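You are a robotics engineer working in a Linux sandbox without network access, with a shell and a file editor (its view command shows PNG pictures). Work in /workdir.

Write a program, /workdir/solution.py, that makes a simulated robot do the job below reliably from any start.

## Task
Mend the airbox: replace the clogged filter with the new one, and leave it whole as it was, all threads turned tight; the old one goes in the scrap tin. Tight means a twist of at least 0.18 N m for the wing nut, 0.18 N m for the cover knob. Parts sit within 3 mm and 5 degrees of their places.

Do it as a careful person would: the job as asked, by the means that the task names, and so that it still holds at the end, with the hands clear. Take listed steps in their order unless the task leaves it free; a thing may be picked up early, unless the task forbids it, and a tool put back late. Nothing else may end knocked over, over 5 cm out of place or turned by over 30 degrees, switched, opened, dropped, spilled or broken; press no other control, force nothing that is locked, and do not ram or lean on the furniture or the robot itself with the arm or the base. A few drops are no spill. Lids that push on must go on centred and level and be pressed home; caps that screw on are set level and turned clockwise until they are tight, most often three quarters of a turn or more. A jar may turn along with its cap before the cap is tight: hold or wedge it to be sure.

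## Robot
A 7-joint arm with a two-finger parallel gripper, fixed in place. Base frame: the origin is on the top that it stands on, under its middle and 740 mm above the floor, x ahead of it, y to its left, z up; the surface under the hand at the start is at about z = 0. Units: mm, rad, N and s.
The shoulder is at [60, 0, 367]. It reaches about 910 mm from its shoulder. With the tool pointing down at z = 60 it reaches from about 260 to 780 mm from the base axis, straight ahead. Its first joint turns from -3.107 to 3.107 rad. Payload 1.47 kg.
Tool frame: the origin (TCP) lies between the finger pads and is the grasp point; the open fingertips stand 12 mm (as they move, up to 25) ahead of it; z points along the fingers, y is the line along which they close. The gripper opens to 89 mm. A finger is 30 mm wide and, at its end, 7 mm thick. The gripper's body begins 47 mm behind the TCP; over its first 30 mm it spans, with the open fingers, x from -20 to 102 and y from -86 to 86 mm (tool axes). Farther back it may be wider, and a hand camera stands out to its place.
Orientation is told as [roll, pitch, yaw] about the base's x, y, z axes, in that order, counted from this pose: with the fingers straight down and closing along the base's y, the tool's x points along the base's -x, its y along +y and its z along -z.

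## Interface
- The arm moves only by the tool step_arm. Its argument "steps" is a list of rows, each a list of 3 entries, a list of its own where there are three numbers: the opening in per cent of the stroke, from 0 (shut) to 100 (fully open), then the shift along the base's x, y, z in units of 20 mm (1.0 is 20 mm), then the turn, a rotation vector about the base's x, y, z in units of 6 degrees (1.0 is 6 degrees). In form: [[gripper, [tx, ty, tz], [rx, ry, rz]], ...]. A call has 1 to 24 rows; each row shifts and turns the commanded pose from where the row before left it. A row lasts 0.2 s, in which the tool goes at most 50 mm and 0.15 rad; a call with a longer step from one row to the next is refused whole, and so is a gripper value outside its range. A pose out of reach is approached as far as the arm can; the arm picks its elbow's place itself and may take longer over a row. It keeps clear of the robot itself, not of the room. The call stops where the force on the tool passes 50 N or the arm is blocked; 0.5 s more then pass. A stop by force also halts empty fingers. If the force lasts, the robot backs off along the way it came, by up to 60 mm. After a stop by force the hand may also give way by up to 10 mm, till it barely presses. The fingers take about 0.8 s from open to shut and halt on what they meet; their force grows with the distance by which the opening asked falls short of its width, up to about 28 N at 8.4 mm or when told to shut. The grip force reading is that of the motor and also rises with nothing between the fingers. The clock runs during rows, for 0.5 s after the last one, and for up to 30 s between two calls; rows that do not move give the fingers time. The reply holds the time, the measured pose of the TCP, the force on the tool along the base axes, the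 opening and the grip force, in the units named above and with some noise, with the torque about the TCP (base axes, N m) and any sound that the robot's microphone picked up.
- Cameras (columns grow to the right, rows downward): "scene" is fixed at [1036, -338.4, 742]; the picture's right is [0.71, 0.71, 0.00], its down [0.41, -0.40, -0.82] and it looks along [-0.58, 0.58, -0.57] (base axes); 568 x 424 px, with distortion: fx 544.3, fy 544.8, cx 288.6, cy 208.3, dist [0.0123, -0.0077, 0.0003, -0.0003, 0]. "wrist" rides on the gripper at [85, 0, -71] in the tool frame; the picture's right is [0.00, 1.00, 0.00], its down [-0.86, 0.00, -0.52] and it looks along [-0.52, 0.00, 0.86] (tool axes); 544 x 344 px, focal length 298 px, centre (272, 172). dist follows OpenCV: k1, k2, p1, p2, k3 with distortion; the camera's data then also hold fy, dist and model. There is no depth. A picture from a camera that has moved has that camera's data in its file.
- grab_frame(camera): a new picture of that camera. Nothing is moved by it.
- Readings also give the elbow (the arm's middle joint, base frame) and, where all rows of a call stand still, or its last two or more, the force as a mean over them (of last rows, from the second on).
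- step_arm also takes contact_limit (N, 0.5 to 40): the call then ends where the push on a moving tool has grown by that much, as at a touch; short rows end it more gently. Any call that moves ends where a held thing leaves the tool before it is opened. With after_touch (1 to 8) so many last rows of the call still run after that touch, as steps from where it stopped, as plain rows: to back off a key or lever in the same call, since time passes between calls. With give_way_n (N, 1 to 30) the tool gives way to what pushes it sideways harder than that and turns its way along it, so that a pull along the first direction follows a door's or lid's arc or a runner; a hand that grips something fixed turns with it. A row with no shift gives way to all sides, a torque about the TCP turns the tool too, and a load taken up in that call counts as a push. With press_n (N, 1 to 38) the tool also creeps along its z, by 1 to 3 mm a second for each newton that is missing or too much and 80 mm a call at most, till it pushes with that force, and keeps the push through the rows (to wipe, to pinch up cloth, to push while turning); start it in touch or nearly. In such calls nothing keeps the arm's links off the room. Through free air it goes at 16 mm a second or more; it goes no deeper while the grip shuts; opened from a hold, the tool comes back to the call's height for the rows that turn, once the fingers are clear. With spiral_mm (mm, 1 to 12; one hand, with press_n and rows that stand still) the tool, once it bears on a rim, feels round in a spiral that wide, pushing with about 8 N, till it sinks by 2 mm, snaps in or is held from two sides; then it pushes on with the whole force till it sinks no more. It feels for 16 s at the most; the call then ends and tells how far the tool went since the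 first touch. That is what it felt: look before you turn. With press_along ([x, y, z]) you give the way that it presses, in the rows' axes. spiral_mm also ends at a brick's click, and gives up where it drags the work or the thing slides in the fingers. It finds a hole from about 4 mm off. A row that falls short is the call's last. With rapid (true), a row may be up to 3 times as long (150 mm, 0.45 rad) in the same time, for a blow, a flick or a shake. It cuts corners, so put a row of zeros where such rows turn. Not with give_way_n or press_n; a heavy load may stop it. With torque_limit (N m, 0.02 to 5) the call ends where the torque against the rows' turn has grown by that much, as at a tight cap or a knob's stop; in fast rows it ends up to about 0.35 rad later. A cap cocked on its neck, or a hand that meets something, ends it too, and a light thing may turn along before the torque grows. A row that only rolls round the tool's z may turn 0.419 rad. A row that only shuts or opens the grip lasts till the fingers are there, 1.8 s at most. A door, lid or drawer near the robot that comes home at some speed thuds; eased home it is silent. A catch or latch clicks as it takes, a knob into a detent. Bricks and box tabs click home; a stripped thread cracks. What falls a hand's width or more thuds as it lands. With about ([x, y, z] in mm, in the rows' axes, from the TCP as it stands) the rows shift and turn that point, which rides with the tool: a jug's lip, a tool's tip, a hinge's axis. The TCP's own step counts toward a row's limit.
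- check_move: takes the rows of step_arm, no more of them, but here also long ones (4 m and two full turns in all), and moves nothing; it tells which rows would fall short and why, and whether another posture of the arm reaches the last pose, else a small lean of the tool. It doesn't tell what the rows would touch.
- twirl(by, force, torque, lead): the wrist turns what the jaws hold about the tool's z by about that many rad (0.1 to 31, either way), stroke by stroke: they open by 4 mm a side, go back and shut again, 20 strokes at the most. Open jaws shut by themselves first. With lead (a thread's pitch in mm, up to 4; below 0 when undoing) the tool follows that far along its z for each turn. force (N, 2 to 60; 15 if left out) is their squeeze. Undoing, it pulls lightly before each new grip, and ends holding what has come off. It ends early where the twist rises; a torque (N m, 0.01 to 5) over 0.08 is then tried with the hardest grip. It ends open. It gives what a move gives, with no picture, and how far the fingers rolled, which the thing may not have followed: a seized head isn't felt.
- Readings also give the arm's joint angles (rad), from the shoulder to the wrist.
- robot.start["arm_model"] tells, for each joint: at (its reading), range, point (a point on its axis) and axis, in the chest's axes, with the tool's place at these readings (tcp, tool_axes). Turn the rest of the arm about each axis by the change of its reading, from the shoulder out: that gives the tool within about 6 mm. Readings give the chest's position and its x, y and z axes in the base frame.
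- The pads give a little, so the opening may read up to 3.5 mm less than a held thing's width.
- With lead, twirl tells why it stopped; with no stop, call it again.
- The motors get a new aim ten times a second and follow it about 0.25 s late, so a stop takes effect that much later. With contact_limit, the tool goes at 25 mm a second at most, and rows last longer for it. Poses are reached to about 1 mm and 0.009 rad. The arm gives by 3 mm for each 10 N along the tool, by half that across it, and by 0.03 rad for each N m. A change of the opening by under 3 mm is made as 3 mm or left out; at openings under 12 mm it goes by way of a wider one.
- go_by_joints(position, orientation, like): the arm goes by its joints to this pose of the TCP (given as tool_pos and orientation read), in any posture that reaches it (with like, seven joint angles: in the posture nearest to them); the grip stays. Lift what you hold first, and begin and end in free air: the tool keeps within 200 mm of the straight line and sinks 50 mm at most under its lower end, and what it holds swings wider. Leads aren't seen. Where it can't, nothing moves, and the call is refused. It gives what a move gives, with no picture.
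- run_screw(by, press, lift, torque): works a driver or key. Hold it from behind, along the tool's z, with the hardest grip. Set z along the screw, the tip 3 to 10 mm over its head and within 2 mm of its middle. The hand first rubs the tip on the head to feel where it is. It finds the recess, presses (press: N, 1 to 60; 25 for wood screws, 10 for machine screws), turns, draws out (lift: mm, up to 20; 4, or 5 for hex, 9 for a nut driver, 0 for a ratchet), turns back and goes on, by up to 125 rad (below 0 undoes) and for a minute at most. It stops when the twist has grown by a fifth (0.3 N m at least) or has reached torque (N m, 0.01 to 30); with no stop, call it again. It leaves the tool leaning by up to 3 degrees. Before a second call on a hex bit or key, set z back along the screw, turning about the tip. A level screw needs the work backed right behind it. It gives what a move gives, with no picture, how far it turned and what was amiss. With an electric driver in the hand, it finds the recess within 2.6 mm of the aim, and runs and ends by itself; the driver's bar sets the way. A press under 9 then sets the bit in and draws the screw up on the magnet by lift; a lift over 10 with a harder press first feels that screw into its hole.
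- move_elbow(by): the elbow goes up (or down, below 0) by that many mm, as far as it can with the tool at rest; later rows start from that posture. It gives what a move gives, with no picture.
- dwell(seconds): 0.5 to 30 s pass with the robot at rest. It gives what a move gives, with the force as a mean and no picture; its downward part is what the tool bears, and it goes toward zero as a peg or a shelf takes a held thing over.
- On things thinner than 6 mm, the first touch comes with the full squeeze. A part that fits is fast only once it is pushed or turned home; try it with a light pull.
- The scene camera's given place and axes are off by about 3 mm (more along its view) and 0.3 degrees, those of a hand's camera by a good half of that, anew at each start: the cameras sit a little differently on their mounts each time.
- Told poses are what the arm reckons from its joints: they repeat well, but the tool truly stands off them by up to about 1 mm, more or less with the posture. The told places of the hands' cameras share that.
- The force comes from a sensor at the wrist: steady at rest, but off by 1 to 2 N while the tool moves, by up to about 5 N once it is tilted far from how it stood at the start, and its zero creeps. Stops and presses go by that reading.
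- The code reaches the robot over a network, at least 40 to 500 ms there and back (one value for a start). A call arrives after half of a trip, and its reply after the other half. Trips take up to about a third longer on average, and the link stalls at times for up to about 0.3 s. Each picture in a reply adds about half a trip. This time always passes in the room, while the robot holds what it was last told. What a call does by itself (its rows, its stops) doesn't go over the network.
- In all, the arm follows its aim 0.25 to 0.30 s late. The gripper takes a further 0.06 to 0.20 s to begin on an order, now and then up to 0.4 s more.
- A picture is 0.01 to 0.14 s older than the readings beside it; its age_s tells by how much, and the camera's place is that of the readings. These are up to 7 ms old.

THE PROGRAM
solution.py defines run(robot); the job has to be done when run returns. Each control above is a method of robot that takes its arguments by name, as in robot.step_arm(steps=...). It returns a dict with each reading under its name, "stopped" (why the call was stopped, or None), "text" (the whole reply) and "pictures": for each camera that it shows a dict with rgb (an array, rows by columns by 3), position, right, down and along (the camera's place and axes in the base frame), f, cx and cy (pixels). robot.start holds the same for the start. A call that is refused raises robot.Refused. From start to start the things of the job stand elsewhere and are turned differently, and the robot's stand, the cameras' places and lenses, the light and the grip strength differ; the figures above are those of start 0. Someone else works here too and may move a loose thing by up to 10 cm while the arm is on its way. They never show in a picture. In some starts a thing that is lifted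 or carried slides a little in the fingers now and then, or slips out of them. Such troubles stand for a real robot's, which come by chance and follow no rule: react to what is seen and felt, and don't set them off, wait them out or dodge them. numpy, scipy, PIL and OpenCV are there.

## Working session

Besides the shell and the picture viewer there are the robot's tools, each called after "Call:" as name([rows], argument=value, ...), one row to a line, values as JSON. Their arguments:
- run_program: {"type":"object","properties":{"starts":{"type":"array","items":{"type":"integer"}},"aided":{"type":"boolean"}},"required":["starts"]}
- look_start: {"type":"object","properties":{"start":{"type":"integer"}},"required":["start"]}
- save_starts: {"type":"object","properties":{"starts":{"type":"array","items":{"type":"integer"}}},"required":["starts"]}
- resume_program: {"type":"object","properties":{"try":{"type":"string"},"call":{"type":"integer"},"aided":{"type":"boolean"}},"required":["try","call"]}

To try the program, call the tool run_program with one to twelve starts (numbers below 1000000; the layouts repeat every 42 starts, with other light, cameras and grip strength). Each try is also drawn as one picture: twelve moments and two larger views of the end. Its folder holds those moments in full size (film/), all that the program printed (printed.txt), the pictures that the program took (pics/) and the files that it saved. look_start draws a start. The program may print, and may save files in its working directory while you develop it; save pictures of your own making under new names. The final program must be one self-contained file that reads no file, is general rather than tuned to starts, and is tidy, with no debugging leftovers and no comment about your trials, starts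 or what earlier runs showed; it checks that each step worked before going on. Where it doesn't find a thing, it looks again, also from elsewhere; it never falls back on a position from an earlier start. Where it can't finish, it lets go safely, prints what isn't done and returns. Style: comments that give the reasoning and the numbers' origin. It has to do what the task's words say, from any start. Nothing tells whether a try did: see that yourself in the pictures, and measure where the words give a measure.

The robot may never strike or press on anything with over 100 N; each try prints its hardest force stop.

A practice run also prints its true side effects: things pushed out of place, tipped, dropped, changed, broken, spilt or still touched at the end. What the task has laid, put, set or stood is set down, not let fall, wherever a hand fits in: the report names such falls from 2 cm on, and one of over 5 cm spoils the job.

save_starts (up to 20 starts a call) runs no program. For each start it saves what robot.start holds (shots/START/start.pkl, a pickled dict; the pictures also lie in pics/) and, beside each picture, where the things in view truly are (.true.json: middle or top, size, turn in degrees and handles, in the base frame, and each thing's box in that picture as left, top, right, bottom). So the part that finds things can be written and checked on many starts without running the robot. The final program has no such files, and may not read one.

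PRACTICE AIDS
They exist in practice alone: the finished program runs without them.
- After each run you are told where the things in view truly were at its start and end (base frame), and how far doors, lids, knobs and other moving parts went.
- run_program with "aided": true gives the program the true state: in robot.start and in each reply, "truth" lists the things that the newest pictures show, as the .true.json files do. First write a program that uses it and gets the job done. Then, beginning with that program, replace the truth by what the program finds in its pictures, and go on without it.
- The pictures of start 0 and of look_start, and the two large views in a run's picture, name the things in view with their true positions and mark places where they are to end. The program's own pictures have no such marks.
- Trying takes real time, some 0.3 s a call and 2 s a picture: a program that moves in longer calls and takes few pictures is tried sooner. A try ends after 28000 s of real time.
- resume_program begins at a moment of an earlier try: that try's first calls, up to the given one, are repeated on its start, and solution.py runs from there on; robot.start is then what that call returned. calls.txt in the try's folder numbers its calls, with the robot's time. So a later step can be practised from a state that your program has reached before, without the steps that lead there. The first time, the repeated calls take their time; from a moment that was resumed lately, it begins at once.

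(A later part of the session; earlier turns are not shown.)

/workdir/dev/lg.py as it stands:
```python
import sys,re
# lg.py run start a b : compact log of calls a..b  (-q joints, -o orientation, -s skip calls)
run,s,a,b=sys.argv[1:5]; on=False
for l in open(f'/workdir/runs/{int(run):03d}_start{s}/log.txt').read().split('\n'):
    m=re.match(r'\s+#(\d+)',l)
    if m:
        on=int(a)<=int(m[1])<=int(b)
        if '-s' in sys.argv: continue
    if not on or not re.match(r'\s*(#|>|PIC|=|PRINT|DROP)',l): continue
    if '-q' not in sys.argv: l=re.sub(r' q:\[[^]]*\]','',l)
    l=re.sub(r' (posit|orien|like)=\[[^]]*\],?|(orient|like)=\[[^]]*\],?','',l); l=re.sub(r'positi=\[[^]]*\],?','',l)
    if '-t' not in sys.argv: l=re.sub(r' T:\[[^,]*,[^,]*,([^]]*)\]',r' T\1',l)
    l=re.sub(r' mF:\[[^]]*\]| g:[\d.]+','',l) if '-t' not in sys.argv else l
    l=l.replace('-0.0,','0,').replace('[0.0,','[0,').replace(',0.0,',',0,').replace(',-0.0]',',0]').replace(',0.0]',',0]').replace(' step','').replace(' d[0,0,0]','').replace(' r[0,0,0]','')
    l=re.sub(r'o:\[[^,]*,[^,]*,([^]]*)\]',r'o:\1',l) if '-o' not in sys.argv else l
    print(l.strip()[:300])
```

```bash
cd /workdir; python3 dev/lg.py 41 0 92 104 | cut -c1-200; for s in 0 1 2 3 4 5 6 7 8 9 10 11; do echo "== $s"; grep -h "^DROP\|let fall" runs/041_start$s/log.txt | sed 's/PRINT Trying again with the//; s/hand \[[^]]*\]//' | cut -c1-130; done
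```

```text
#92 149 n4 g58 d[0,0,177.1]  p:[449.3,69.4,240.2] o:-2.618 F:[0,-0.4,-0.2] T0.0 w:52.4
#93 151 n4 g58 d[29.9,170.2,-0.1]  p:[479.7,238.2,240.0] o:-2.618 F:[0,0.2,-0.1] T0.0 w:52.4
#94 153 n1 g67  p:[479.8,240.3,239.9] o:-2.618 T0.0 w:60.5
#95 155 n6 g67 d[0,0,-25.4] contac=4 p:[479.9,239.9,214.9] o:-2.618 F:[0.1,0.1,0.2] T0.0 w:60.5
#96 156 n1 g67 d[-0.1,0.4,0]  p:[479.9,239.8,214.9] o:-2.618 F:[0,0,0] T0.0 w:60.5
>>> close_on cover #96
#97 158 n7 g67 d[0,0,-32.1] contac=4 p:[479.9,239.7,182.9] o:-2.618 F:[0,0,0.1] T0.0 w:60.5
#98 160 n1 g0  p:[479.8,239.6,183.0] o:-2.618 T0.03 w:40.0
>> park #98
PRINT Trying again with the cover: it slipped out of the fingers.
> after_slip cover #98
#99 163 n1 g67  p:[479.9,240.3,220.1] o:-2.618 T0.0 w:59.5
DROP cover hand [480.0, 240.0, 220.0] fall 104 r 1 -> [480.0, 240.0, 117.0] tilt 0 moved 0 #102
> take_off cover #102
>> sight cover #102
>>> lay_flat cover #102
#103 167 n1 g67 d[0,0,19.9]  p:[479.3,239.9,239.4] o:-2.618 F:[-0.2,-0.1,-0.2] T0.0 w:59.5
#104 169 n5 g67 d[50.1,0.1,0.2] r[0,0,-0.52]  p:[529.8,240.3,239.6] o:-3.141 F:[0.1,0.2,0.2] T0.0 w:59.5
== 0
DROP cover  fall 104 r 1 -> [480.0, 240.0, 117.0] tilt 0 moved 0 #102
 clogged filter: let fall at 21.
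DROP clogged filter  fall 218 r 64 -> [491.0, 230.0, 95.0] tilt 7 moved 51 #384
 new filter: let fall at 73.
DROP new filter  fall 217 r 97 -> [302.0, 107.0, 23.0] tilt 180 moved 126 #506
 filter lid: let fall at 25.
DROP filter lid  fall 198 r 24 -> [496.0, 151.0, 57.0] tilt 72 moved 66 #575
 cover: let fall at 17.
DROP cover  fall 194 r 17 -> [430.0, 243.0, 139.0] tilt 34 moved 34 #832
== 1
DROP wing nut  fall 197 r 185 -> [158.0, -631.0, 10.0] tilt 0 moved 57 #231
 clogged filter: let fall at 76.
DROP clogged filter  fall 217 r 120 -> [203.0, -809.0, 27.0] tilt 0 moved 84 #299
== 2
DROP cover  fall 97 r 0 -> [480.0, 240.0, 117.0] tilt 0 moved 1 #103
 clogged filter: let fall at 67.
DROP clogged filter  fall 218 r 33 -> [520.0, 276.0, 127.0] tilt 76 moved 55 #393
== 3
 clogged filter: let fall at 44.
DROP clogged filter  fall 218 r 18 -> [458.0, 286.0, 97.0] tilt 2 moved 30 #266
 new filter: let fall at 33.
DROP new filter  fall 217 r 70 -> [430.0, 296.0, 126.0] tilt 80 moved 48 #388
 filter lid: let fall at 10.
DROP filter lid  fall 197 r 10 -> [497.0, 281.0, 163.0] tilt 55 moved 12 #522
 cover: let fall at 13.
DROP cover  fall 198 r 13 -> [477.0, 291.0, 143.0] tilt 11 moved 10 #751
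== 4
 clogged filter: let fall at 39.
DROP clogged filter  fall 217 r 83 -> [624.0, 255.0, 39.0] tilt 167 moved 112 #277
 new filter: let fall at 63.
DROP new filter  fall 217 r 95 -> [200.0, 194.0, 23.0] tilt 180 moved 141 #424
 filter lid: let fall at 21.
DROP filter lid  fall 197 r 21 -> [434.0, 221.0, 163.0] tilt 55 moved 1 #613
 cover: let fall at 5.
DROP cover  fall 198 r 5 -> [428.0, 226.0, 137.0] tilt 19 moved 10 #1037
== 5
 clogged filter: let fall at 67.
DROP clogged filter  fall 217 r 97 -> [575.0, 155.0, 43.0] tilt 163 moved 107 #270
 new filter: let fall at 50.
DROP new filter  fall 218 r 78 -> [337.0, 431.0, 23.0] tilt 180 moved 144 #407
DROP new filter  fall 72 r 208 -> [337.0, 431.0, 23.0] tilt 180 moved 45 #438
 filter lid: let fall at 16.
DROP filter lid  fall 197 r 17 -> [440.0, 285.0, 160.0] tilt 80 moved 6 #546
 cover: let fall at 10.
DROP cover  fall 197 r 9 -> [425.0, 274.0, 137.0] tilt 18 moved 10 #944
== 6
DROP cover  fall 104 r 1 -> [290.0, -530.0, 117.0] tilt 0 moved 2 #103
 clogged filter: let fall at 113.
DROP clogged filter  fall 217 r 88 -> [232.0, -658.0, 57.0] tilt 90 moved 54 #399
== 7
 clogged filter: let fall at 56.
DROP clogged filter  fall 218 r 28 -> [209.0, 541.0, 126.0] tilt 79 moved 42 #276
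== 8
 clogged filter: let fall at 108.
DROP clogged filter  fall 217 r 151 -> [670.0, 266.0, 42.0] tilt 16 moved 47 #267
== 9
 clogged filter: let fall at 123.
DROP clogged filter  fall 218 r 139 -> [588.0, 384.0, 37.0] tilt 15 moved 68 #274
 new filter: let fall at 11.
DROP new filter  fall 218 r 41 -> [433.0, 302.0, 95.0] tilt 6 moved 30 #395
 filter lid: let fall at 2.
DROP filter lid  fall 198 r 2 -> [430.0, 290.0, 117.0] tilt 0 moved 1 #582
 cover: let fall at 14.
DROP cover  fall 197 r 13 -> [422.0, 280.0, 138.0] tilt 19 moved 2 #886
== 10
 clogged filter: let fall at 130.
DROP clogged filter  fall 218 r 174 -> [259.0, 680.0, 43.0] tilt 18 moved 69 #268
 new filter: let fall at 127.
DROP new filter  fall 218 r 155 -> [46.0, 337.0, 23.0] tilt 0 moved 31 #391
 filter lid: let fall at 44.
DROP filter lid  fall 198 r 44 -> [124.0, 477.0, 143.0] tilt 48 moved 5 #461
 cover: let fall at 13.
DROP cover  fall 198 r 13 -> [111.0, 498.0, 137.0] tilt 18 moved 8 #701
== 11
DROP seal  fall 197 r 76 -> [470.0, 382.0, 6.0] tilt 0 moved 169 #130
DROP wing nut  fall 19 r 220 -> [270.0, 431.0, 10.0] tilt 0 moved 2 #310
 clogged filter: let fall at 50.
DROP clogged filter  fall 217 r 30 -> [616.0, 202.0, 27.0] tilt 180 moved 226 #376
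 new filter: let fall at 39.
DROP new filter  fall 217 r 60 -> [208.0, 411.0, 37.0] tilt 165 moved 182 #531
DROP filter lid  fall 131 r 282 -> [153.0, 394.0, 12.0] tilt 0 moved 9 #634
 filter lid: let fall at 12.
DROP filter lid  fall 196 r 12 -> [371.0, 233.0, 160.0] tilt 83 moved 14 #675
```

View /workdir/runs/041_start6/film.png

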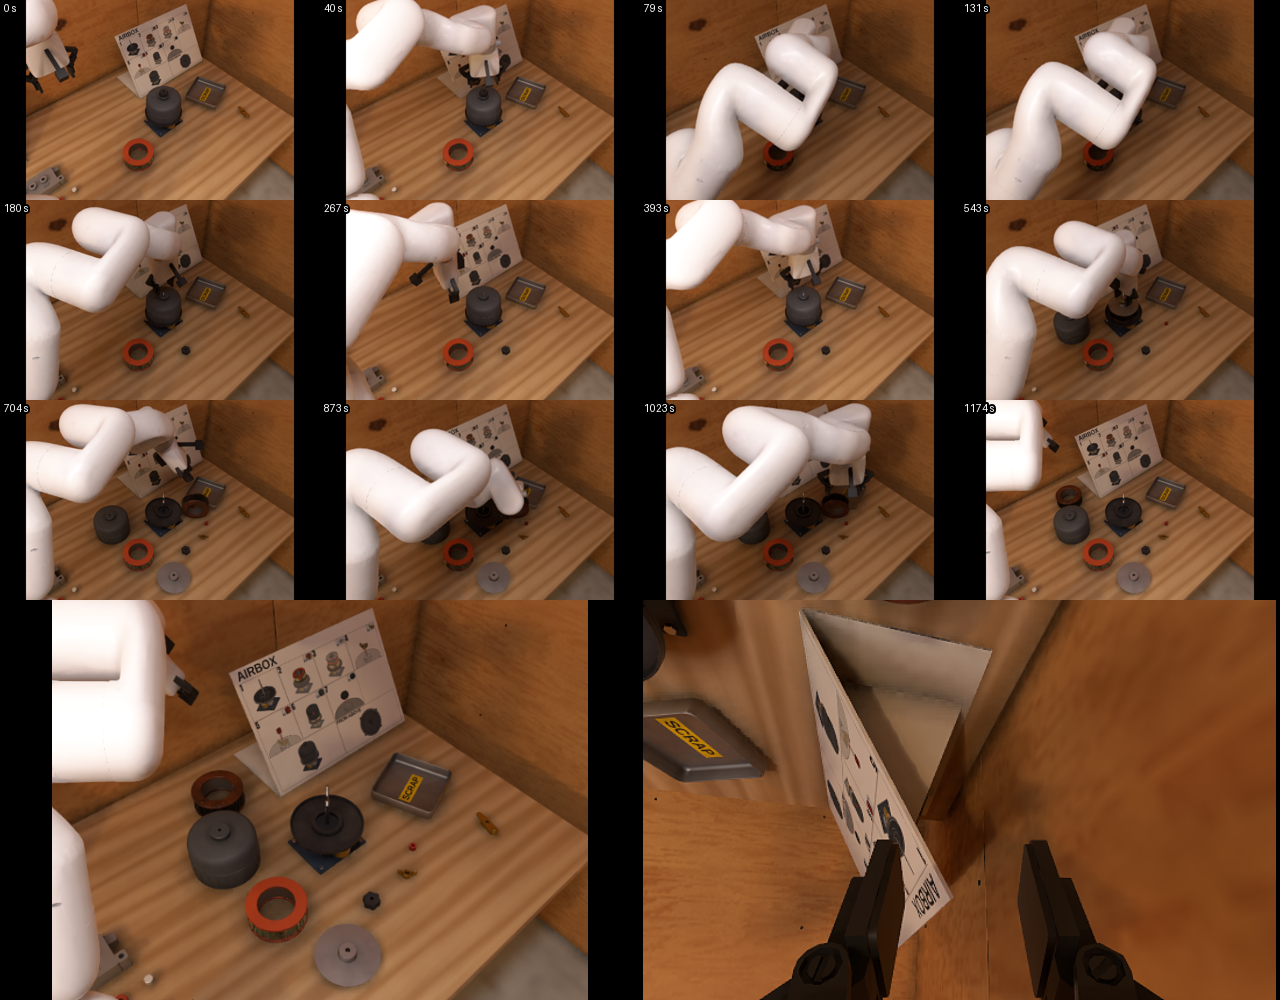

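```bash
cd /workdir && python3 dev/lg.py 41 4 728 746 -o | grep -v "part_scores" | cut -c1-210; python3 dev/lg.py 41 4 765 775 -o | grep -v "part_scores"| cut -c1-210; echo; python3 dev/lg.py 41 11 676 945 -s | grep "lean_of\|PRINT" | cut -c1-150; python3 dev/lg.py 41 11 756 763 -o | cut -c1-200; echo;  python3 dev/lg.py 41 4 610 730 -s | grep "lean_of\|PRINT" | cut -c1-150
```

```text
#728 1265 n1 g100  p:[376.7,45.1,300.3] o:[-0.002,0,-2.211] T-0.01 w:88.8
PIC 93 sight/lay_flat/search_askew/look_round new filter:[431, 240, 89]y-105t180 filter lid:[434, 221, 163]y-153t55 stud seal:[570, 100, 6]y12t0 airbox cover:[370, 40, 51]y-15t0 wing nut:[570, 20, 10]y117t0 cov
#730 1267 n5 g100 r[0,0,-1.57]  p:[376.8,45.1,299.9] o:[-0.004,0,2.499] F:[0.4,-0.9,-0.4] T0.0 w:88.8
#731 1268 n1 g100  p:[376.8,45.1,300.0] o:[-0.002,0,2.504] T0.0 w:88.8
PIC 94 sight/lay_flat/search_askew/look_round new filter:[431, 240, 89]y-105t180 filter lid:[434, 221, 163]y-153t55 stud seal:[570, 100, 6]y12t0 airbox cover:[370, 40, 51]y-15t0 wing nut:[570, 20, 10]y117t0 cov
#733 1270 n5 g100 r[0,0,-1.57]  p:[376.7,45.4,300.2] o:[-0.002,0.002,0.925] F:[0.3,-1.1,0.1] T0.0 w:88.8
#734 1271 n1 g100  p:[376.6,45.4,300.2] o:[-0.002,0.002,0.93] T-0.01 w:88.8
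PIC 95 sight/lay_flat/search_askew/look_round new filter:[431, 240, 89]y-105t180 filter lid:[434, 221, 163]y-153t55 stud seal:[570, 100, 6]y12t0 airbox cover:[370, 40, 51]y-15t0 wing nut:[570, 20, 10]y117t0 cov
= lean_of ('filter lid', 0.19, [370.0, 41.0, 104.0], [0.02, 0.04, 1.0])
#736 1287 n13 g100 r[0,0,4.76]  p:[376.8,45.7,300.0] o:[-0.006,0.005,-0.581] F:[0.2,-1.1,-0.2] T0.0 w:88.8
#737 1288 n2 g100 d[-6.6,-4.9,-60.1] r[0,0,-0.01]  p:[369.9,40.3,240.0] o:[0,0.002,-0.601] F:[0.3,-1.2,-0.4] T0.0 w:88.8
#738 1289 n1 g100 d[0.9,1.4,0]  p:[370.9,42.6,240.2] o:[0,0,-0.599] F:[0.6,-1.0,-0.1] T-0.01 w:88.8
#739 1290 n1 g61  p:[370.9,42.5,240.1] o:[0,0,-0.6] T-0.01 w:54.0
#740 1295 n19 g61 d[0,0,-90.4] contac=4 p:[371.4,41.7,149.1] o:[0,0,-0.6] F:[0.3,-0.6,0] T-0.02 w:54.0
#741 1296 n1 g61 d[0,-0.1,0]  p:[371.4,41.7,149.2] o:[0.002,0,-0.599] F:[0.3,-0.6,-0.1] T-0.01 w:54.0
>>>>> close_on filter lid #741
#742 1298 n7 g61 d[-0.8,-1.1,-31.8] contac=4 p:[370.9,40.7,117.6] o:[0.002,0,-0.599] F:[0.3,-0.8,0] T-0.02 w:54.0
#743 1299 n1 g0  p:[370.6,40.7,117.6] o:[0,0,-0.599] T-0.02 w:39.2
#744 1300 n1 g61  p:[370.6,40.7,117.6] o:[0,0,-0.599] T-0.01 w:53.6
#745 1301 n2 g61 d[0.9,1.2,35.0]  p:[371.6,41.6,152.6] o:[0.002,-0.001,-0.599] F:[0.2,-1.1,0.5] T-0.03 w:53.6
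PRINT Trying again with the filter lid: the filter lid was missed.
> put_on filter lid #745
>> pick_up filter lid #745
>>> sight filter lid #745
>>>> lay_flat filter lid #745
#746 1302 n2 g61 d[0,0,87.4]  p:[371.3,42.0,239.8] o:[0.003,-0.003,-0.599] F:[0.3,-0.9,-0.5] T-0.03 w:53.6
#765 1336 n11 g100 r[0,0,4.02]  p:[376.1,50.4,300.0] o:[-0.002,0,-1.318] F:[0.3,-0.8,0.2] T-0.02 w:88.8
#766 1337 n2 g100 d[-5.0,-9.0,-60.1] r[0,0,-0.03]  p:[370.9,41.2,239.4] o:[-0.005,0,-1.344] F:[0.1,-1.0,0] T-0.01 w:88.8
#767 1338 n1 g100 d[1.3,0.4,0.2]  p:[372.3,41.8,239.8] o:[-0.004,0,-1.344] F:[0.5,-0.6,0.1] T-0.02 w:88.8
#768 1340 n1 g61  p:[372.3,41.8,239.7] o:[-0.004,0,-1.353] T-0.01 w:53.6
#769 1344 n19 g61 d[0,0,-90.1] contac=4 p:[372.5,42.1,150.7] o:[-0.005,0,-1.351] F:[0.7,-0.3,-0.3] T-0.01 w:53.6
#770 1345 n1 g61  p:[372.6,42.1,151.0] o:[-0.004,0,-1.353] T-0.02 w:53.6
>>>>> close_on filter lid #770
#771 1347 n7 g61 d[-1.3,-0.3,-32.3] contac=4 p:[371.0,41.7,118.8] o:[-0.005,0,-1.351] F:[0.6,-0.7,0] T-0.01 w:53.6
#772 1349 n1 g0  p:[370.8,41.6,118.9] o:[-0.004,0,-1.346] T0.01 w:40.0
#773 1350 n1 g61  p:[370.8,41.7,118.9] o:[-0.004,0,-1.346] T0.0 w:54.4
#774 1351 n2 g61 d[1.4,0.3,35.0]  p:[371.4,42.0,153.9] o:[0,-0.002,-1.346] F:[0.2,-0.9,-0.1] T-0.01 w:54.4
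PRINT Trying again with the filter lid: the filter lid was missed.
> put_on filter lid #774
>> pick_up filter lid #774
>>> sight filter lid #774
>>>> lay_flat filter lid #774
#775 1352 n2 g61 d[0,0,86.8]  p:[372.3,42.3,240.6] o:[0,-0.002,-1.346] F:[0.5,-0.4,-0.1] T-0.02 w:54.4

= lean_of ('filter lid', 0.18, [359.0, 227.0, 164.0], [-0.77, -0.63, 0.13])
= lean_of ('filter lid', 0.16, [360.0, 226.0, 161.0], [-0.79, -0.61, 0.09])
= lean_of ('filter lid', 0.16, [341.0, 29.0, 104.0], [0, 0.02, 1.0])
= lean_of ('filter lid', 0.16, [339.0, 30.0, 105.0], [0.03, 0.03, 1.0])
= lean_of ('filter lid', 0.14, [341.0, 29.0, 104.0], [0.02, 0.01, 1.0])
= lean_of ('filter lid', 0.22, [339.0, 30.0, 105.0], [0.04, 0.01, 1.0])
PRINT Trying again with the filter lid: the filter lid was missed.
= lean_of ('filter lid', 0.17, [345.0, 17.0, 124.0], [-0.04, 0.06, 1.0])
= lean_of ('filter lid', 0.08, [340.0, 30.0, 105.0], [0.04, 0.06, 1.0])
= lean_of ('filter lid', 0.15, [340.0, 30.0, 104.0], [0.04, 0.03, 1.0])
= lean_of ('filter lid', 0.11, [340.0, 30.0, 105.0], [0.05, 0.05, 1.0])
= lean_of ('filter lid', 0.14, [339.0, 28.0, 102.0], [0.03, 0.0, 1.0])
= lean_of ('filter lid', 0.14, [340.0, 30.0, 106.0], [0.04, 0.01, 1.0])
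= lean_of ('filter lid', 0.03, [285.0, 416.0, 61.0], [-0.29, -0.94, 0.17])
= lean_of ('filter lid', 0.13, [362.0, 226.0, 162.0], [-0.78, -0.62, 0.13])
= lean_of ('filter lid', 0.14, [359.0, 227.0, 161.0], [-0.8, -0.59, 0.1])
= lean_of ('filter lid', 0.19, [340.0, 30.0, 105.0], [0.04, 0.02, 1.0])
= lean_of ('filter lid', 0.16, [340.0, 30.0, 104.0], [0.06, 0.03, 1.0])
PRINT Trying again with the filter lid: the filter lid was not found.
PRINT Trying again with the filter lid: the fingers do not pass over the filter lid.
PRINT Trying again with the filter lid: the fingers do not pass over the filter lid.
PRINT Trying again with the filter lid: something is in the hand's way.
PRINT Giving up: something is in the hand's way. Not done: put on the filter lid, put on the wing nut, put on the seal, put on the cover, put on the c
#756 1413 n1 g100 d[1.4,0.2,0.1]  p:[341.1,30.5,239.3] o:[0.003,0,1.759] F:[0.4,0.2,0.4] T-0.02 w:88.7
#757 1414 n1 g61  p:[341.1,30.5,239.3] o:[0.003,0,1.759] T-0.02 w:53.9
#758 1419 n18 g61 d[0,0,-89.6] contac=4 p:[340.5,31.0,149.4] o:[0.005,0,1.759] F:[0.5,0.1,0.6] T-0.02 w:53.9
#759 1420 n1 g61  p:[340.7,31.1,149.7] o:[0.003,0,1.759] T-0.02 w:53.9
>>>>> close_on filter lid #759
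#760 1422 n7 g61 d[-1.2,-0.2,-31.8] contac=4 p:[340.0,30.7,117.9] o:[0.005,0,1.759] F:[0.3,0.2,0.5] T-0.02 w:53.9
#761 1424 n1 g0  p:[340.1,30.7,118.1] o:[0.005,0,1.759] T-0.02 w:40.0
#762 1426 n1 g61  p:[340.1,30.7,118.0] o:[0.005,0,1.759] T-0.03 w:54.2
#763 1427 n2 g61 d[1.3,0.3,35.0]  p:[341.2,30.6,153.8] o:[0,0,1.759] F:[0.2,0.2,0.6] T-0.03 w:54.2
PRINT Trying again with the filter lid: the filter lid was missed.
> put_on filter lid #763
>> pick_up filter lid #763
>>> sight filter lid #763
>>>> lay_flat filter lid #763

= lean_of ('filter lid', 0.25, [389.0, 52.0, 123.0], [-0.05, 0.03, 1.0])
= lean_of ('filter lid', 0.09, [370.0, 40.0, 105.0], [0.04, 0.02, 1.0])
= lean_of ('filter lid', 0.33, [370.0, 40.0, 103.0], [0.02, 0.04, 1.0])
= lean_of ('filter lid', 0.08, [370.0, 40.0, 105.0], [0.04, 0.03, 1.0])
= lean_of ('filter lid', 0.3, [371.0, 40.0, 104.0], [0.01, 0, 1.0])
= lean_of ('filter lid', 0.05, [370.0, 40.0, 105.0], [0.04, -0.01, 1.0])
= lean_of ('filter lid', 0.03, [322.0, 583.0, 167.0], [-0.76, -0.52, 0.39])
= lean_of ('filter lid', 0.11, [370.0, 42.0, 105.0], [-0.01, 0.03, 1.0])
```

```bash
cd /workdir && python3 dev/lg.py 41 4 486 497 | cut -c1-250;  python3 dev/lg.py 41 9 460 468 | cut -c1-250; python3 dev/lg.py 41 11 446 453 | cut -c1-250; echo; python3 dev/lg.py 41 5 426 440 -o | cut -c1-250; python3 dev/lg.py 41 6 630 655 -q -o| cut -c1-250
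```

```text
#486 818 go_b   p:[254.1,240.9,287.5] o:-0.63 F:[0.2,-1.0,-0.3] T0.03 w:88.8
#487 820 n7 g100 d[-4.5,-10.0,-11.5] r[-0.09,-0.05,-0.74]  p:[249.8,231.1,277.0] o:-1.372 F:[0.1,-1.1,-0.1] T0.01 w:88.8
#488 822 n7 g100 d[-4.7,-9.8,-12.3] r[-0.1,0.02,-0.74]  p:[245.0,221.7,264.3] o:-2.114 F:[0.2,-1.1,0] T-0.02 w:88.8
#489 824 n7 g100 d[-4.7,-10.0,-12.1] r[-0.06,0.08,-0.74]  p:[240.8,211.9,252.4] o:-2.857 F:[-0.3,-1.0,0.5] T-0.04 w:88.8
#490 826 n7 g100 d[-4.8,-10.0,-12.1] r[0.01,0.11,-0.74]  p:[235.4,202.1,239.8] o:2.682 F:[0.3,-0.8,0.2] T-0.04 w:88.8
#491 828 n1 g47  p:[235.2,201.3,239.8] o:2.682 T-0.04 w:42.4
#492 833 n24 g47 d[0,0,-117.8] contac=4 p:[235.4,201.9,122.2] o:2.684 F:[0.1,-1.2,0.5] T-0.06 w:42.4
#493 836 n9 g47 d[0,0,-44.2] contac=4 p:[235.5,201.8,78.1] o:2.684 F:[0,-1.0,0.1] T-0.06 w:42.4
#494 837 n1 g47 d[0.1,-0.2,0]  p:[235.3,201.8,78.2] o:2.683 F:[0,-1.1,0.1] T-0.07 w:42.4
#495 838 n1 g47  p:[235.4,201.8,78.2] o:2.683 T-0.06 w:42.4
PIC 47 fit/pick_up_filter/grasp new filter:[269, 184, 23]y62t180 filter lid:[490, -60, 12]y-150t0 stud seal:[570, 100, 6]y12t0 airbox cover:[370, 40, 51]y-15t0 wing nut:[570, 20, 10]y117t0 cover knob:[511, 71, 10]y136t0 clogged filter:[641, 243, 27]y
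= part_scores ('new filter', 1.0, [269.0, 184.0])
PRINT Trying again with the new filter: the new filter has been moved.
> fit new filter #496
>> sight new filter #496
>>> lay_flat new filter #496
#497 839 n4 g47 d[0,0,161.9]  p:[235.8,201.6,240.6] o:2.682 F:[0,-1.1,0.6] T-0.08 w:42.4
#460 735 n7 g100 d[4.4,8.0,-11.8] r[-0.09,-0.06,0.8]  p:[281.1,295.7,240.4] o:-0.597 F:[0.4,0.6,-0.3] T-0.06 w:88.9
#461 736 go_b   p:[281.3,295.6,240.5] o:-0.6 F:[0.4,0.7,-0.5] T-0.06 w:88.9
#462 737 n1 g47  p:[281.3,295.6,240.5] o:-0.6 T-0.05 w:42.2
#463 743 n24 g47 d[0,0,-118.2] contac=4 p:[281.3,295.9,123.2] o:-0.601 F:[0.4,0.7,-0.3] T-0.06 w:42.2
#464 745 n9 g47 d[0,0,-44.3] contac=4 p:[281.2,295.9,79.1] o:-0.6 F:[0.4,0.4,-0.3] T-0.04 w:42.2
#465 746 n1 g47 d[0.2,1.0,0]  p:[281.8,296.4,78.7] o:-0.6 F:[0.6,0.6,-0.5] T-0.06 w:42.2
#466 747 n1 g47  p:[281.7,296.3,78.7] o:-0.6 T-0.04 w:42.2
PIC 43 fit/pick_up_filter/grasp new filter:[184, 293, 23]y-23t0 filter lid:[530, 40, 12]y0t0 stud seal:[550, 151, 6]y-33t0 airbox cover:[311, 90, 51]y0t0 wing nut:[250, 381, 10]y102t0 cover knob:[439, 111, 10]y-163t0 clogged filter:[668, 274, 27]y22t
= part_scores ('new filter', 0.35, [184.0, 294.0])
PRINT Trying again with the new filter: the new filter has been moved.
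> fit new filter #467
>> sight new filter #467
>>> lay_flat new filter #467
#468 748 n4 g47 d[0,0,161.8]  p:[281.2,296.5,240.5] o:-0.594 F:[0.3,0.5,0] T-0.05 w:42.2
#446 807 n8 g100 d[9.0,7.0,-14.7] r[-0.08,-0.11,-0.86]  p:[592.9,47.6,240.0] o:2.079 F:[0.3,-0.7,-0.1] T0.0 w:88.3
#447 809 n1 g47  p:[592.8,47.5,239.8] o:2.081 T0.0 w:41.5
#448 815 n24 g47 d[0,0,-117.8] contac=4 p:[592.9,47.1,122.3] o:2.081 F:[0.4,-0.6,0.1] T-0.01 w:41.5
#449 817 n9 g47 d[0,0,-44.2] contac=4 p:[592.7,47.5,78.0] o:2.081 F:[0.4,-0.8,0.2] T0.0 w:41.5
#450 818 n1 g47 d[0.1,0,0]  p:[592.6,47.4,78.2] o:2.081 F:[0.7,-0.9,0.3] T-0.02 w:41.5
#451 820 n1 g47  p:[592.5,47.4,78.1] o:2.081 T-0.01 w:41.5
PIC 43 scrap/pick_up_filter/grasp new filter:[198, 247, 23]y12t0 filter lid:[150, 402, 12]y1t0 stud seal:[227, 462, 6]y68t0 airbox cover:[341, 30, 51]y-15t0 wing nut:[270, 431, 10]y132t0 cover knob:[460, 71, 10]y136t0 clogged filter:[524, -38, 23]y-5
= part_scores ('clogged filter', 0.19, [524.0, -36.0])
PRINT Trying again with the clogged filter: the clogged filter has been moved.
> scrap clogged filter #452
#453 822 n4 g47 d[0,0,161.9]  p:[591.9,47.8,240.0] o:2.082 F:[0.7,-0.8,0.1] T-0.03 w:41.5

#427 715 n2 g100 d[-5.8,48.5,-60.2] r[0,0,-0.17]  p:[329.5,475.9,239.9] o:[0,0.002,0.042] F:[0,0.6,-0.4] T0.0 w:88.8
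#428 717 n5 g100 d[0.1,0.7,0] r[0.02,-0.53,0]  p:[330.4,476.4,240.4] o:[0.005,-0.54,0.037] F:[-0.2,0.9,-0.3] T-0.08 w:88.8
#429 718 n1 g47  p:[329.5,476.4,239.8] o:[0.005,-0.538,0.039] T-0.06 w:42.1
#430 724 n24 g47 d[0,0,-119.8] contac=4 p:[329.5,476.6,120.4] o:[0.005,-0.54,0.039] F:[-0.3,0.8,-0.1] T-0.06 w:42.1
#431 726 n9 g47 d[0,0,-44.9] contac=4 p:[329.5,476.4,75.7] o:[0.005,-0.539,0.037] F:[-0.1,0.8,-0.1] T-0.06 w:42.1
#432 727 n1 g47 d[-0.3,0.1,0]  p:[329.3,476.1,75.3] o:[0.005,-0.537,0.037] F:[-0.2,0.6,-0.2] T-0.05 w:42.1
>>>> close_on new filter #432
#433 729 n7 g47 d[-0.2,-0.7,-32.0] contac=4 p:[328.9,475.4,43.0] o:[0.003,-0.539,0.037] F:[-0.2,0.7,0.1] T-0.05 w:42.1
#434 730 n1 g0  p:[328.9,475.5,43.2] o:[0.007,-0.539,0.037] T-0.04 w:28.3
PRINT Trying again with the new filter: it slipped out of the fingers.
> after_slip new filter #434
#435 735 n1 g47  p:[328.9,475.1,118.4] o:[0.003,-0.538,0.038] T-0.06 w:42.3
DROP new filter hand [329.0, 475.0, 118.0] fall 72 r 208 -> [337.0, 431.0, 23.0] tilt 180 moved 45 #438
> fit new filter #438
>> sight new filter #438
>>> lay_flat new filter #438
#439 740 n3 g47 d[0,0,122.0]  p:[328.6,474.2,240.2] o:[0.003,-0.538,0.038] F:[-0.4,0.4,-0.2] T-0.05 w:42.3
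#440 741 n5 g47 d[-49.9,0.2,-0.1] r[-0.01,0.54,-0.04]  p:[279.0,475.3,240.2] o:[-0.003,0,0.002] F:[-0.3,1.0,-0.3] T0.0 w:42.3
#630 1108 n8 g100 r[0,0,2.94]  p:[219.1,-538.9,300.0] o:[0,0,2.443] F:[-0.2,-0.3,-0.7] T0.01 w:88.3 q:[-1.038,0.34,-0.284,1.696,0.103,1.119,-0.654]
#631 1110 n4 g100 d[-31.2,-134.2,-60.1] r[0,0,-0.1]  p:[188.0,-673.0,241.0] o:[-0.002,0.002,2.34] F:[-0.2,-0.4,-0.9] T0.0 w:88.3 q:[-1.264,0.89,-0.229,0.986,0.187,1.285,-0.663]
#632 1114 n8 g100 d[-22.5,23.0,-0.3] r[-0.73,-0.71,0]  p:[165.2,-649.6,240.3] o:[-0.002,1.021,2.338] F:[-0.9,0,0.3] T0.09 w:88.3 q:[-1.93,0.527,0.476,1.894,1.62,0.435,-2.244]
#633 1115 go_b   p:[165.5,-649.4,240.9] o:[-0.005,1.025,2.337] F:[-0.8,-0.1,0.7] T0.09 w:88.3 q:[-1.628,0.482,0.112,1.899,1.717,0.579,-2.225]
#634 1116 n1 g47  p:[165.7,-649.4,240.4] o:[-0.005,1.025,2.337] T0.09 w:42.1 q:[-1.628,0.483,0.113,1.899,1.719,0.579,-2.227]
#635 1122 n24 g47 d[0,0,-117.6] contac=4 p:[165.4,-649.9,122.3] o:[-0.005,1.024,2.33] F:[-1.0,0.1,0.2] T0.1 w:42.1 q:[-1.634,0.75,0.11,1.808,1.943,0.62,-2.532]
#636 1125 n12 g47 d[0,0,-58.8] contac=4 p:[165.9,-649.7,63.6] o:[-0.005,1.024,2.33] F:[-0.7,-0.1,0.1] T0.1 w:42.1 q:[-1.62,0.899,0.086,1.731,2.019,0.66,-2.635]
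#637 1126 n1 g47 d[-0.4,-0.5,0] r[0,0,0.01]  p:[164.9,-649.7,63.5] o:[-0.004,1.017,2.337] F:[-1.0,0.3,0.1] T0.08 w:42.1 q:[-1.618,0.899,0.082,1.73,2.004,0.656,-2.623]
>>>> close_on clogged filter #637
#638 1128 n7 g47 d[22.4,-23.0,-0.3] contac=4 p:[187.2,-673.3,63.5] o:[-0.005,1.019,2.335] F:[-0.9,0.1,0.3] T0.08 w:42.1 q:[-1.593,0.956,0.113,1.618,1.984,0.597,-2.574]
#639 1130 n1 g0  p:[187.7,-673.3,63.5] o:[-0.003,1.019,2.337] T0.09 w:27.1 q:[-1.592,0.956,0.113,1.618,1.984,0.595,-2.576]
#640 1136 n24 g0 d[0,0,119.7] contac=15 p:[187.7,-673.1,183.9] o:[-0.002,1.017,2.339] F:[-0.9,0,-0.9] T0.09 w:27.1 q:[-1.566,0.665,0.094,1.763,1.82,0.555,-2.323]
#641 1140 n16 g0 d[0,0,79.8] contac=15 p:[187.4,-673.1,263.8] o:[-0.002,1.017,2.339] F:[-0.8,0,-0.9] T0.08 w:27.1 q:[-1.569,0.504,0.103,1.805,1.641,0.532,-2.096]
#642 1141 n1 g0 d[0,0,25.0]  p:[187.9,-673.0,289.0] o:[-0.004,1.017,2.337] F:[-0.9,0.1,-0.7] T0.09 w:27.1 q:[-1.559,0.459,0.093,1.808,1.581,0.536,-2.018]
#643 1143 n7 g0 d[-0.1,0,-0.1] r[0.56,0.54,0]  p:[187.7,-673.2,288.2] o:[0.003,0.241,2.34] F:[-0.2,-0.4,-1.5] T0.03 w:27.1 q:[-1.194,0.66,-0.332,1.316,0.4,1.028,-0.819]
#644 1144 go_b   p:[188.3,-673.5,288.4] o:[0,0.242,2.339] F:[-0.4,-0.4,-1.6] T0.03 w:27.1 q:[-1.405,0.635,-0.026,1.325,0.187,0.991,-0.709]
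#645 1146 n7 g0 d[-0.9,0.7,0.1] r[0.56,0.54,0]  p:[187.9,-671.9,288.3] o:[0.007,-0.087,2.339] F:[-0.2,-0.4,-2.2] T0.01 w:27.1 q:[-1.339,1.091,-0.099,0.466,0.033,1.656,-0.583] out of reach,approached as far as the arm can:row 4 (row 4:the arm is stret
#646 1147 n2 g0  p:[187.9,-671.7,287.5] o:[0.007,-0.087,2.339] T0.0 w:27.1 q:[-1.339,1.091,-0.098,0.468,0.033,1.656,-0.583]
#647 1148 n4 g0 d[-0.5,-1.1,1.0] r[0.33,0.31,0]  p:[187.2,-671.4,287.4] o:[0.005,-0.089,2.339] F:[0,-0.6,-1.8] T0.0 w:27.1 q:[-1.34,1.087,-0.098,0.471,0.033,1.656,-0.585] out of reach,approached as far as the arm can:row 1 (row 1:the arm is stretched
#648 1149 n2 g0  p:[187.3,-671.4,287.5] o:[0.005,-0.089,2.339] T-0.01 w:27.1 q:[-1.34,1.087,-0.098,0.471,0.033,1.656,-0.585]
#649 1150 n4 g0 d[0.1,-1.4,1.0] r[0.33,0.31,0]  p:[187.3,-671.4,287.5] o:[0.005,-0.089,2.339] F:[-0.1,-0.4,-1.9] T0.0 w:27.1 q:[-1.34,1.087,-0.098,0.471,0.033,1.656,-0.585] out of reach,approached as far as the arm can:row 1 (row 1:the arm is stretch
#650 1152 n2 g0  p:[187.3,-671.4,287.5] o:[0.005,-0.089,2.339] T0.0 w:27.1 q:[-1.34,1.087,-0.098,0.471,0.033,1.656,-0.585]
#651 1152 n4 g0 d[0.1,-1.4,1.0] r[0.33,0.31,0]  p:[187.2,-670.1,286.7] o:[0.009,-0.097,2.339] F:[-0.2,-0.5,-1.8] T0.0 w:27.1 q:[-1.337,1.096,-0.101,0.457,0.03,1.667,-0.583] out of reach,approached as far as the arm can:row 1 (row 1:the arm is stretch
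#652 1154 n2 g0  p:[187.2,-670.2,287.0] o:[0.009,-0.097,2.339] T0.0 w:27.1 q:[-1.337,1.096,-0.101,0.457,0.03,1.667,-0.583]
PRINT Giving up: the arm cannot reach a pose that it needs. Not done: put the clogged filter in the tin, fit the new filter, put on the filter lid, put on the wing nut, put on the seal, put on the cover, put on the cover knob.
> withdraw #652
>> park #652
#653 1156 n8 g0 d[131.4,89.0,0] r[0.06,0.13,0.88]  p:[318.1,-580.4,287.3] o:[-0.002,-0.243,-3.072] F:[-0.7,-0.4,-1.9] T0.0 w:26.9 q:[-1.068,0.716,-0.005,1.131,-0.22,1.403,-1.094]
#654 1158 n8 g0 d[131.5,88.7,-0.1] r[-0.07,0.12,0.88]  p:[448.5,-492.1,287.7] o:[0,-0.393,-2.19] F:[-0.5,-1.2,-2.5] T-0.01 w:26.9 q:[-0.867,0.52,0.119,1.499,-0.501,1.117,-1.496]
#655 1160 n2 g0  p:[449.0,-491.8,287.2] o:[0,-0.391,-2.19] T0.0 w:26.9 q:[-0.867,0.522,0.12,1.497,-0.501,1.119,-1.496]
```

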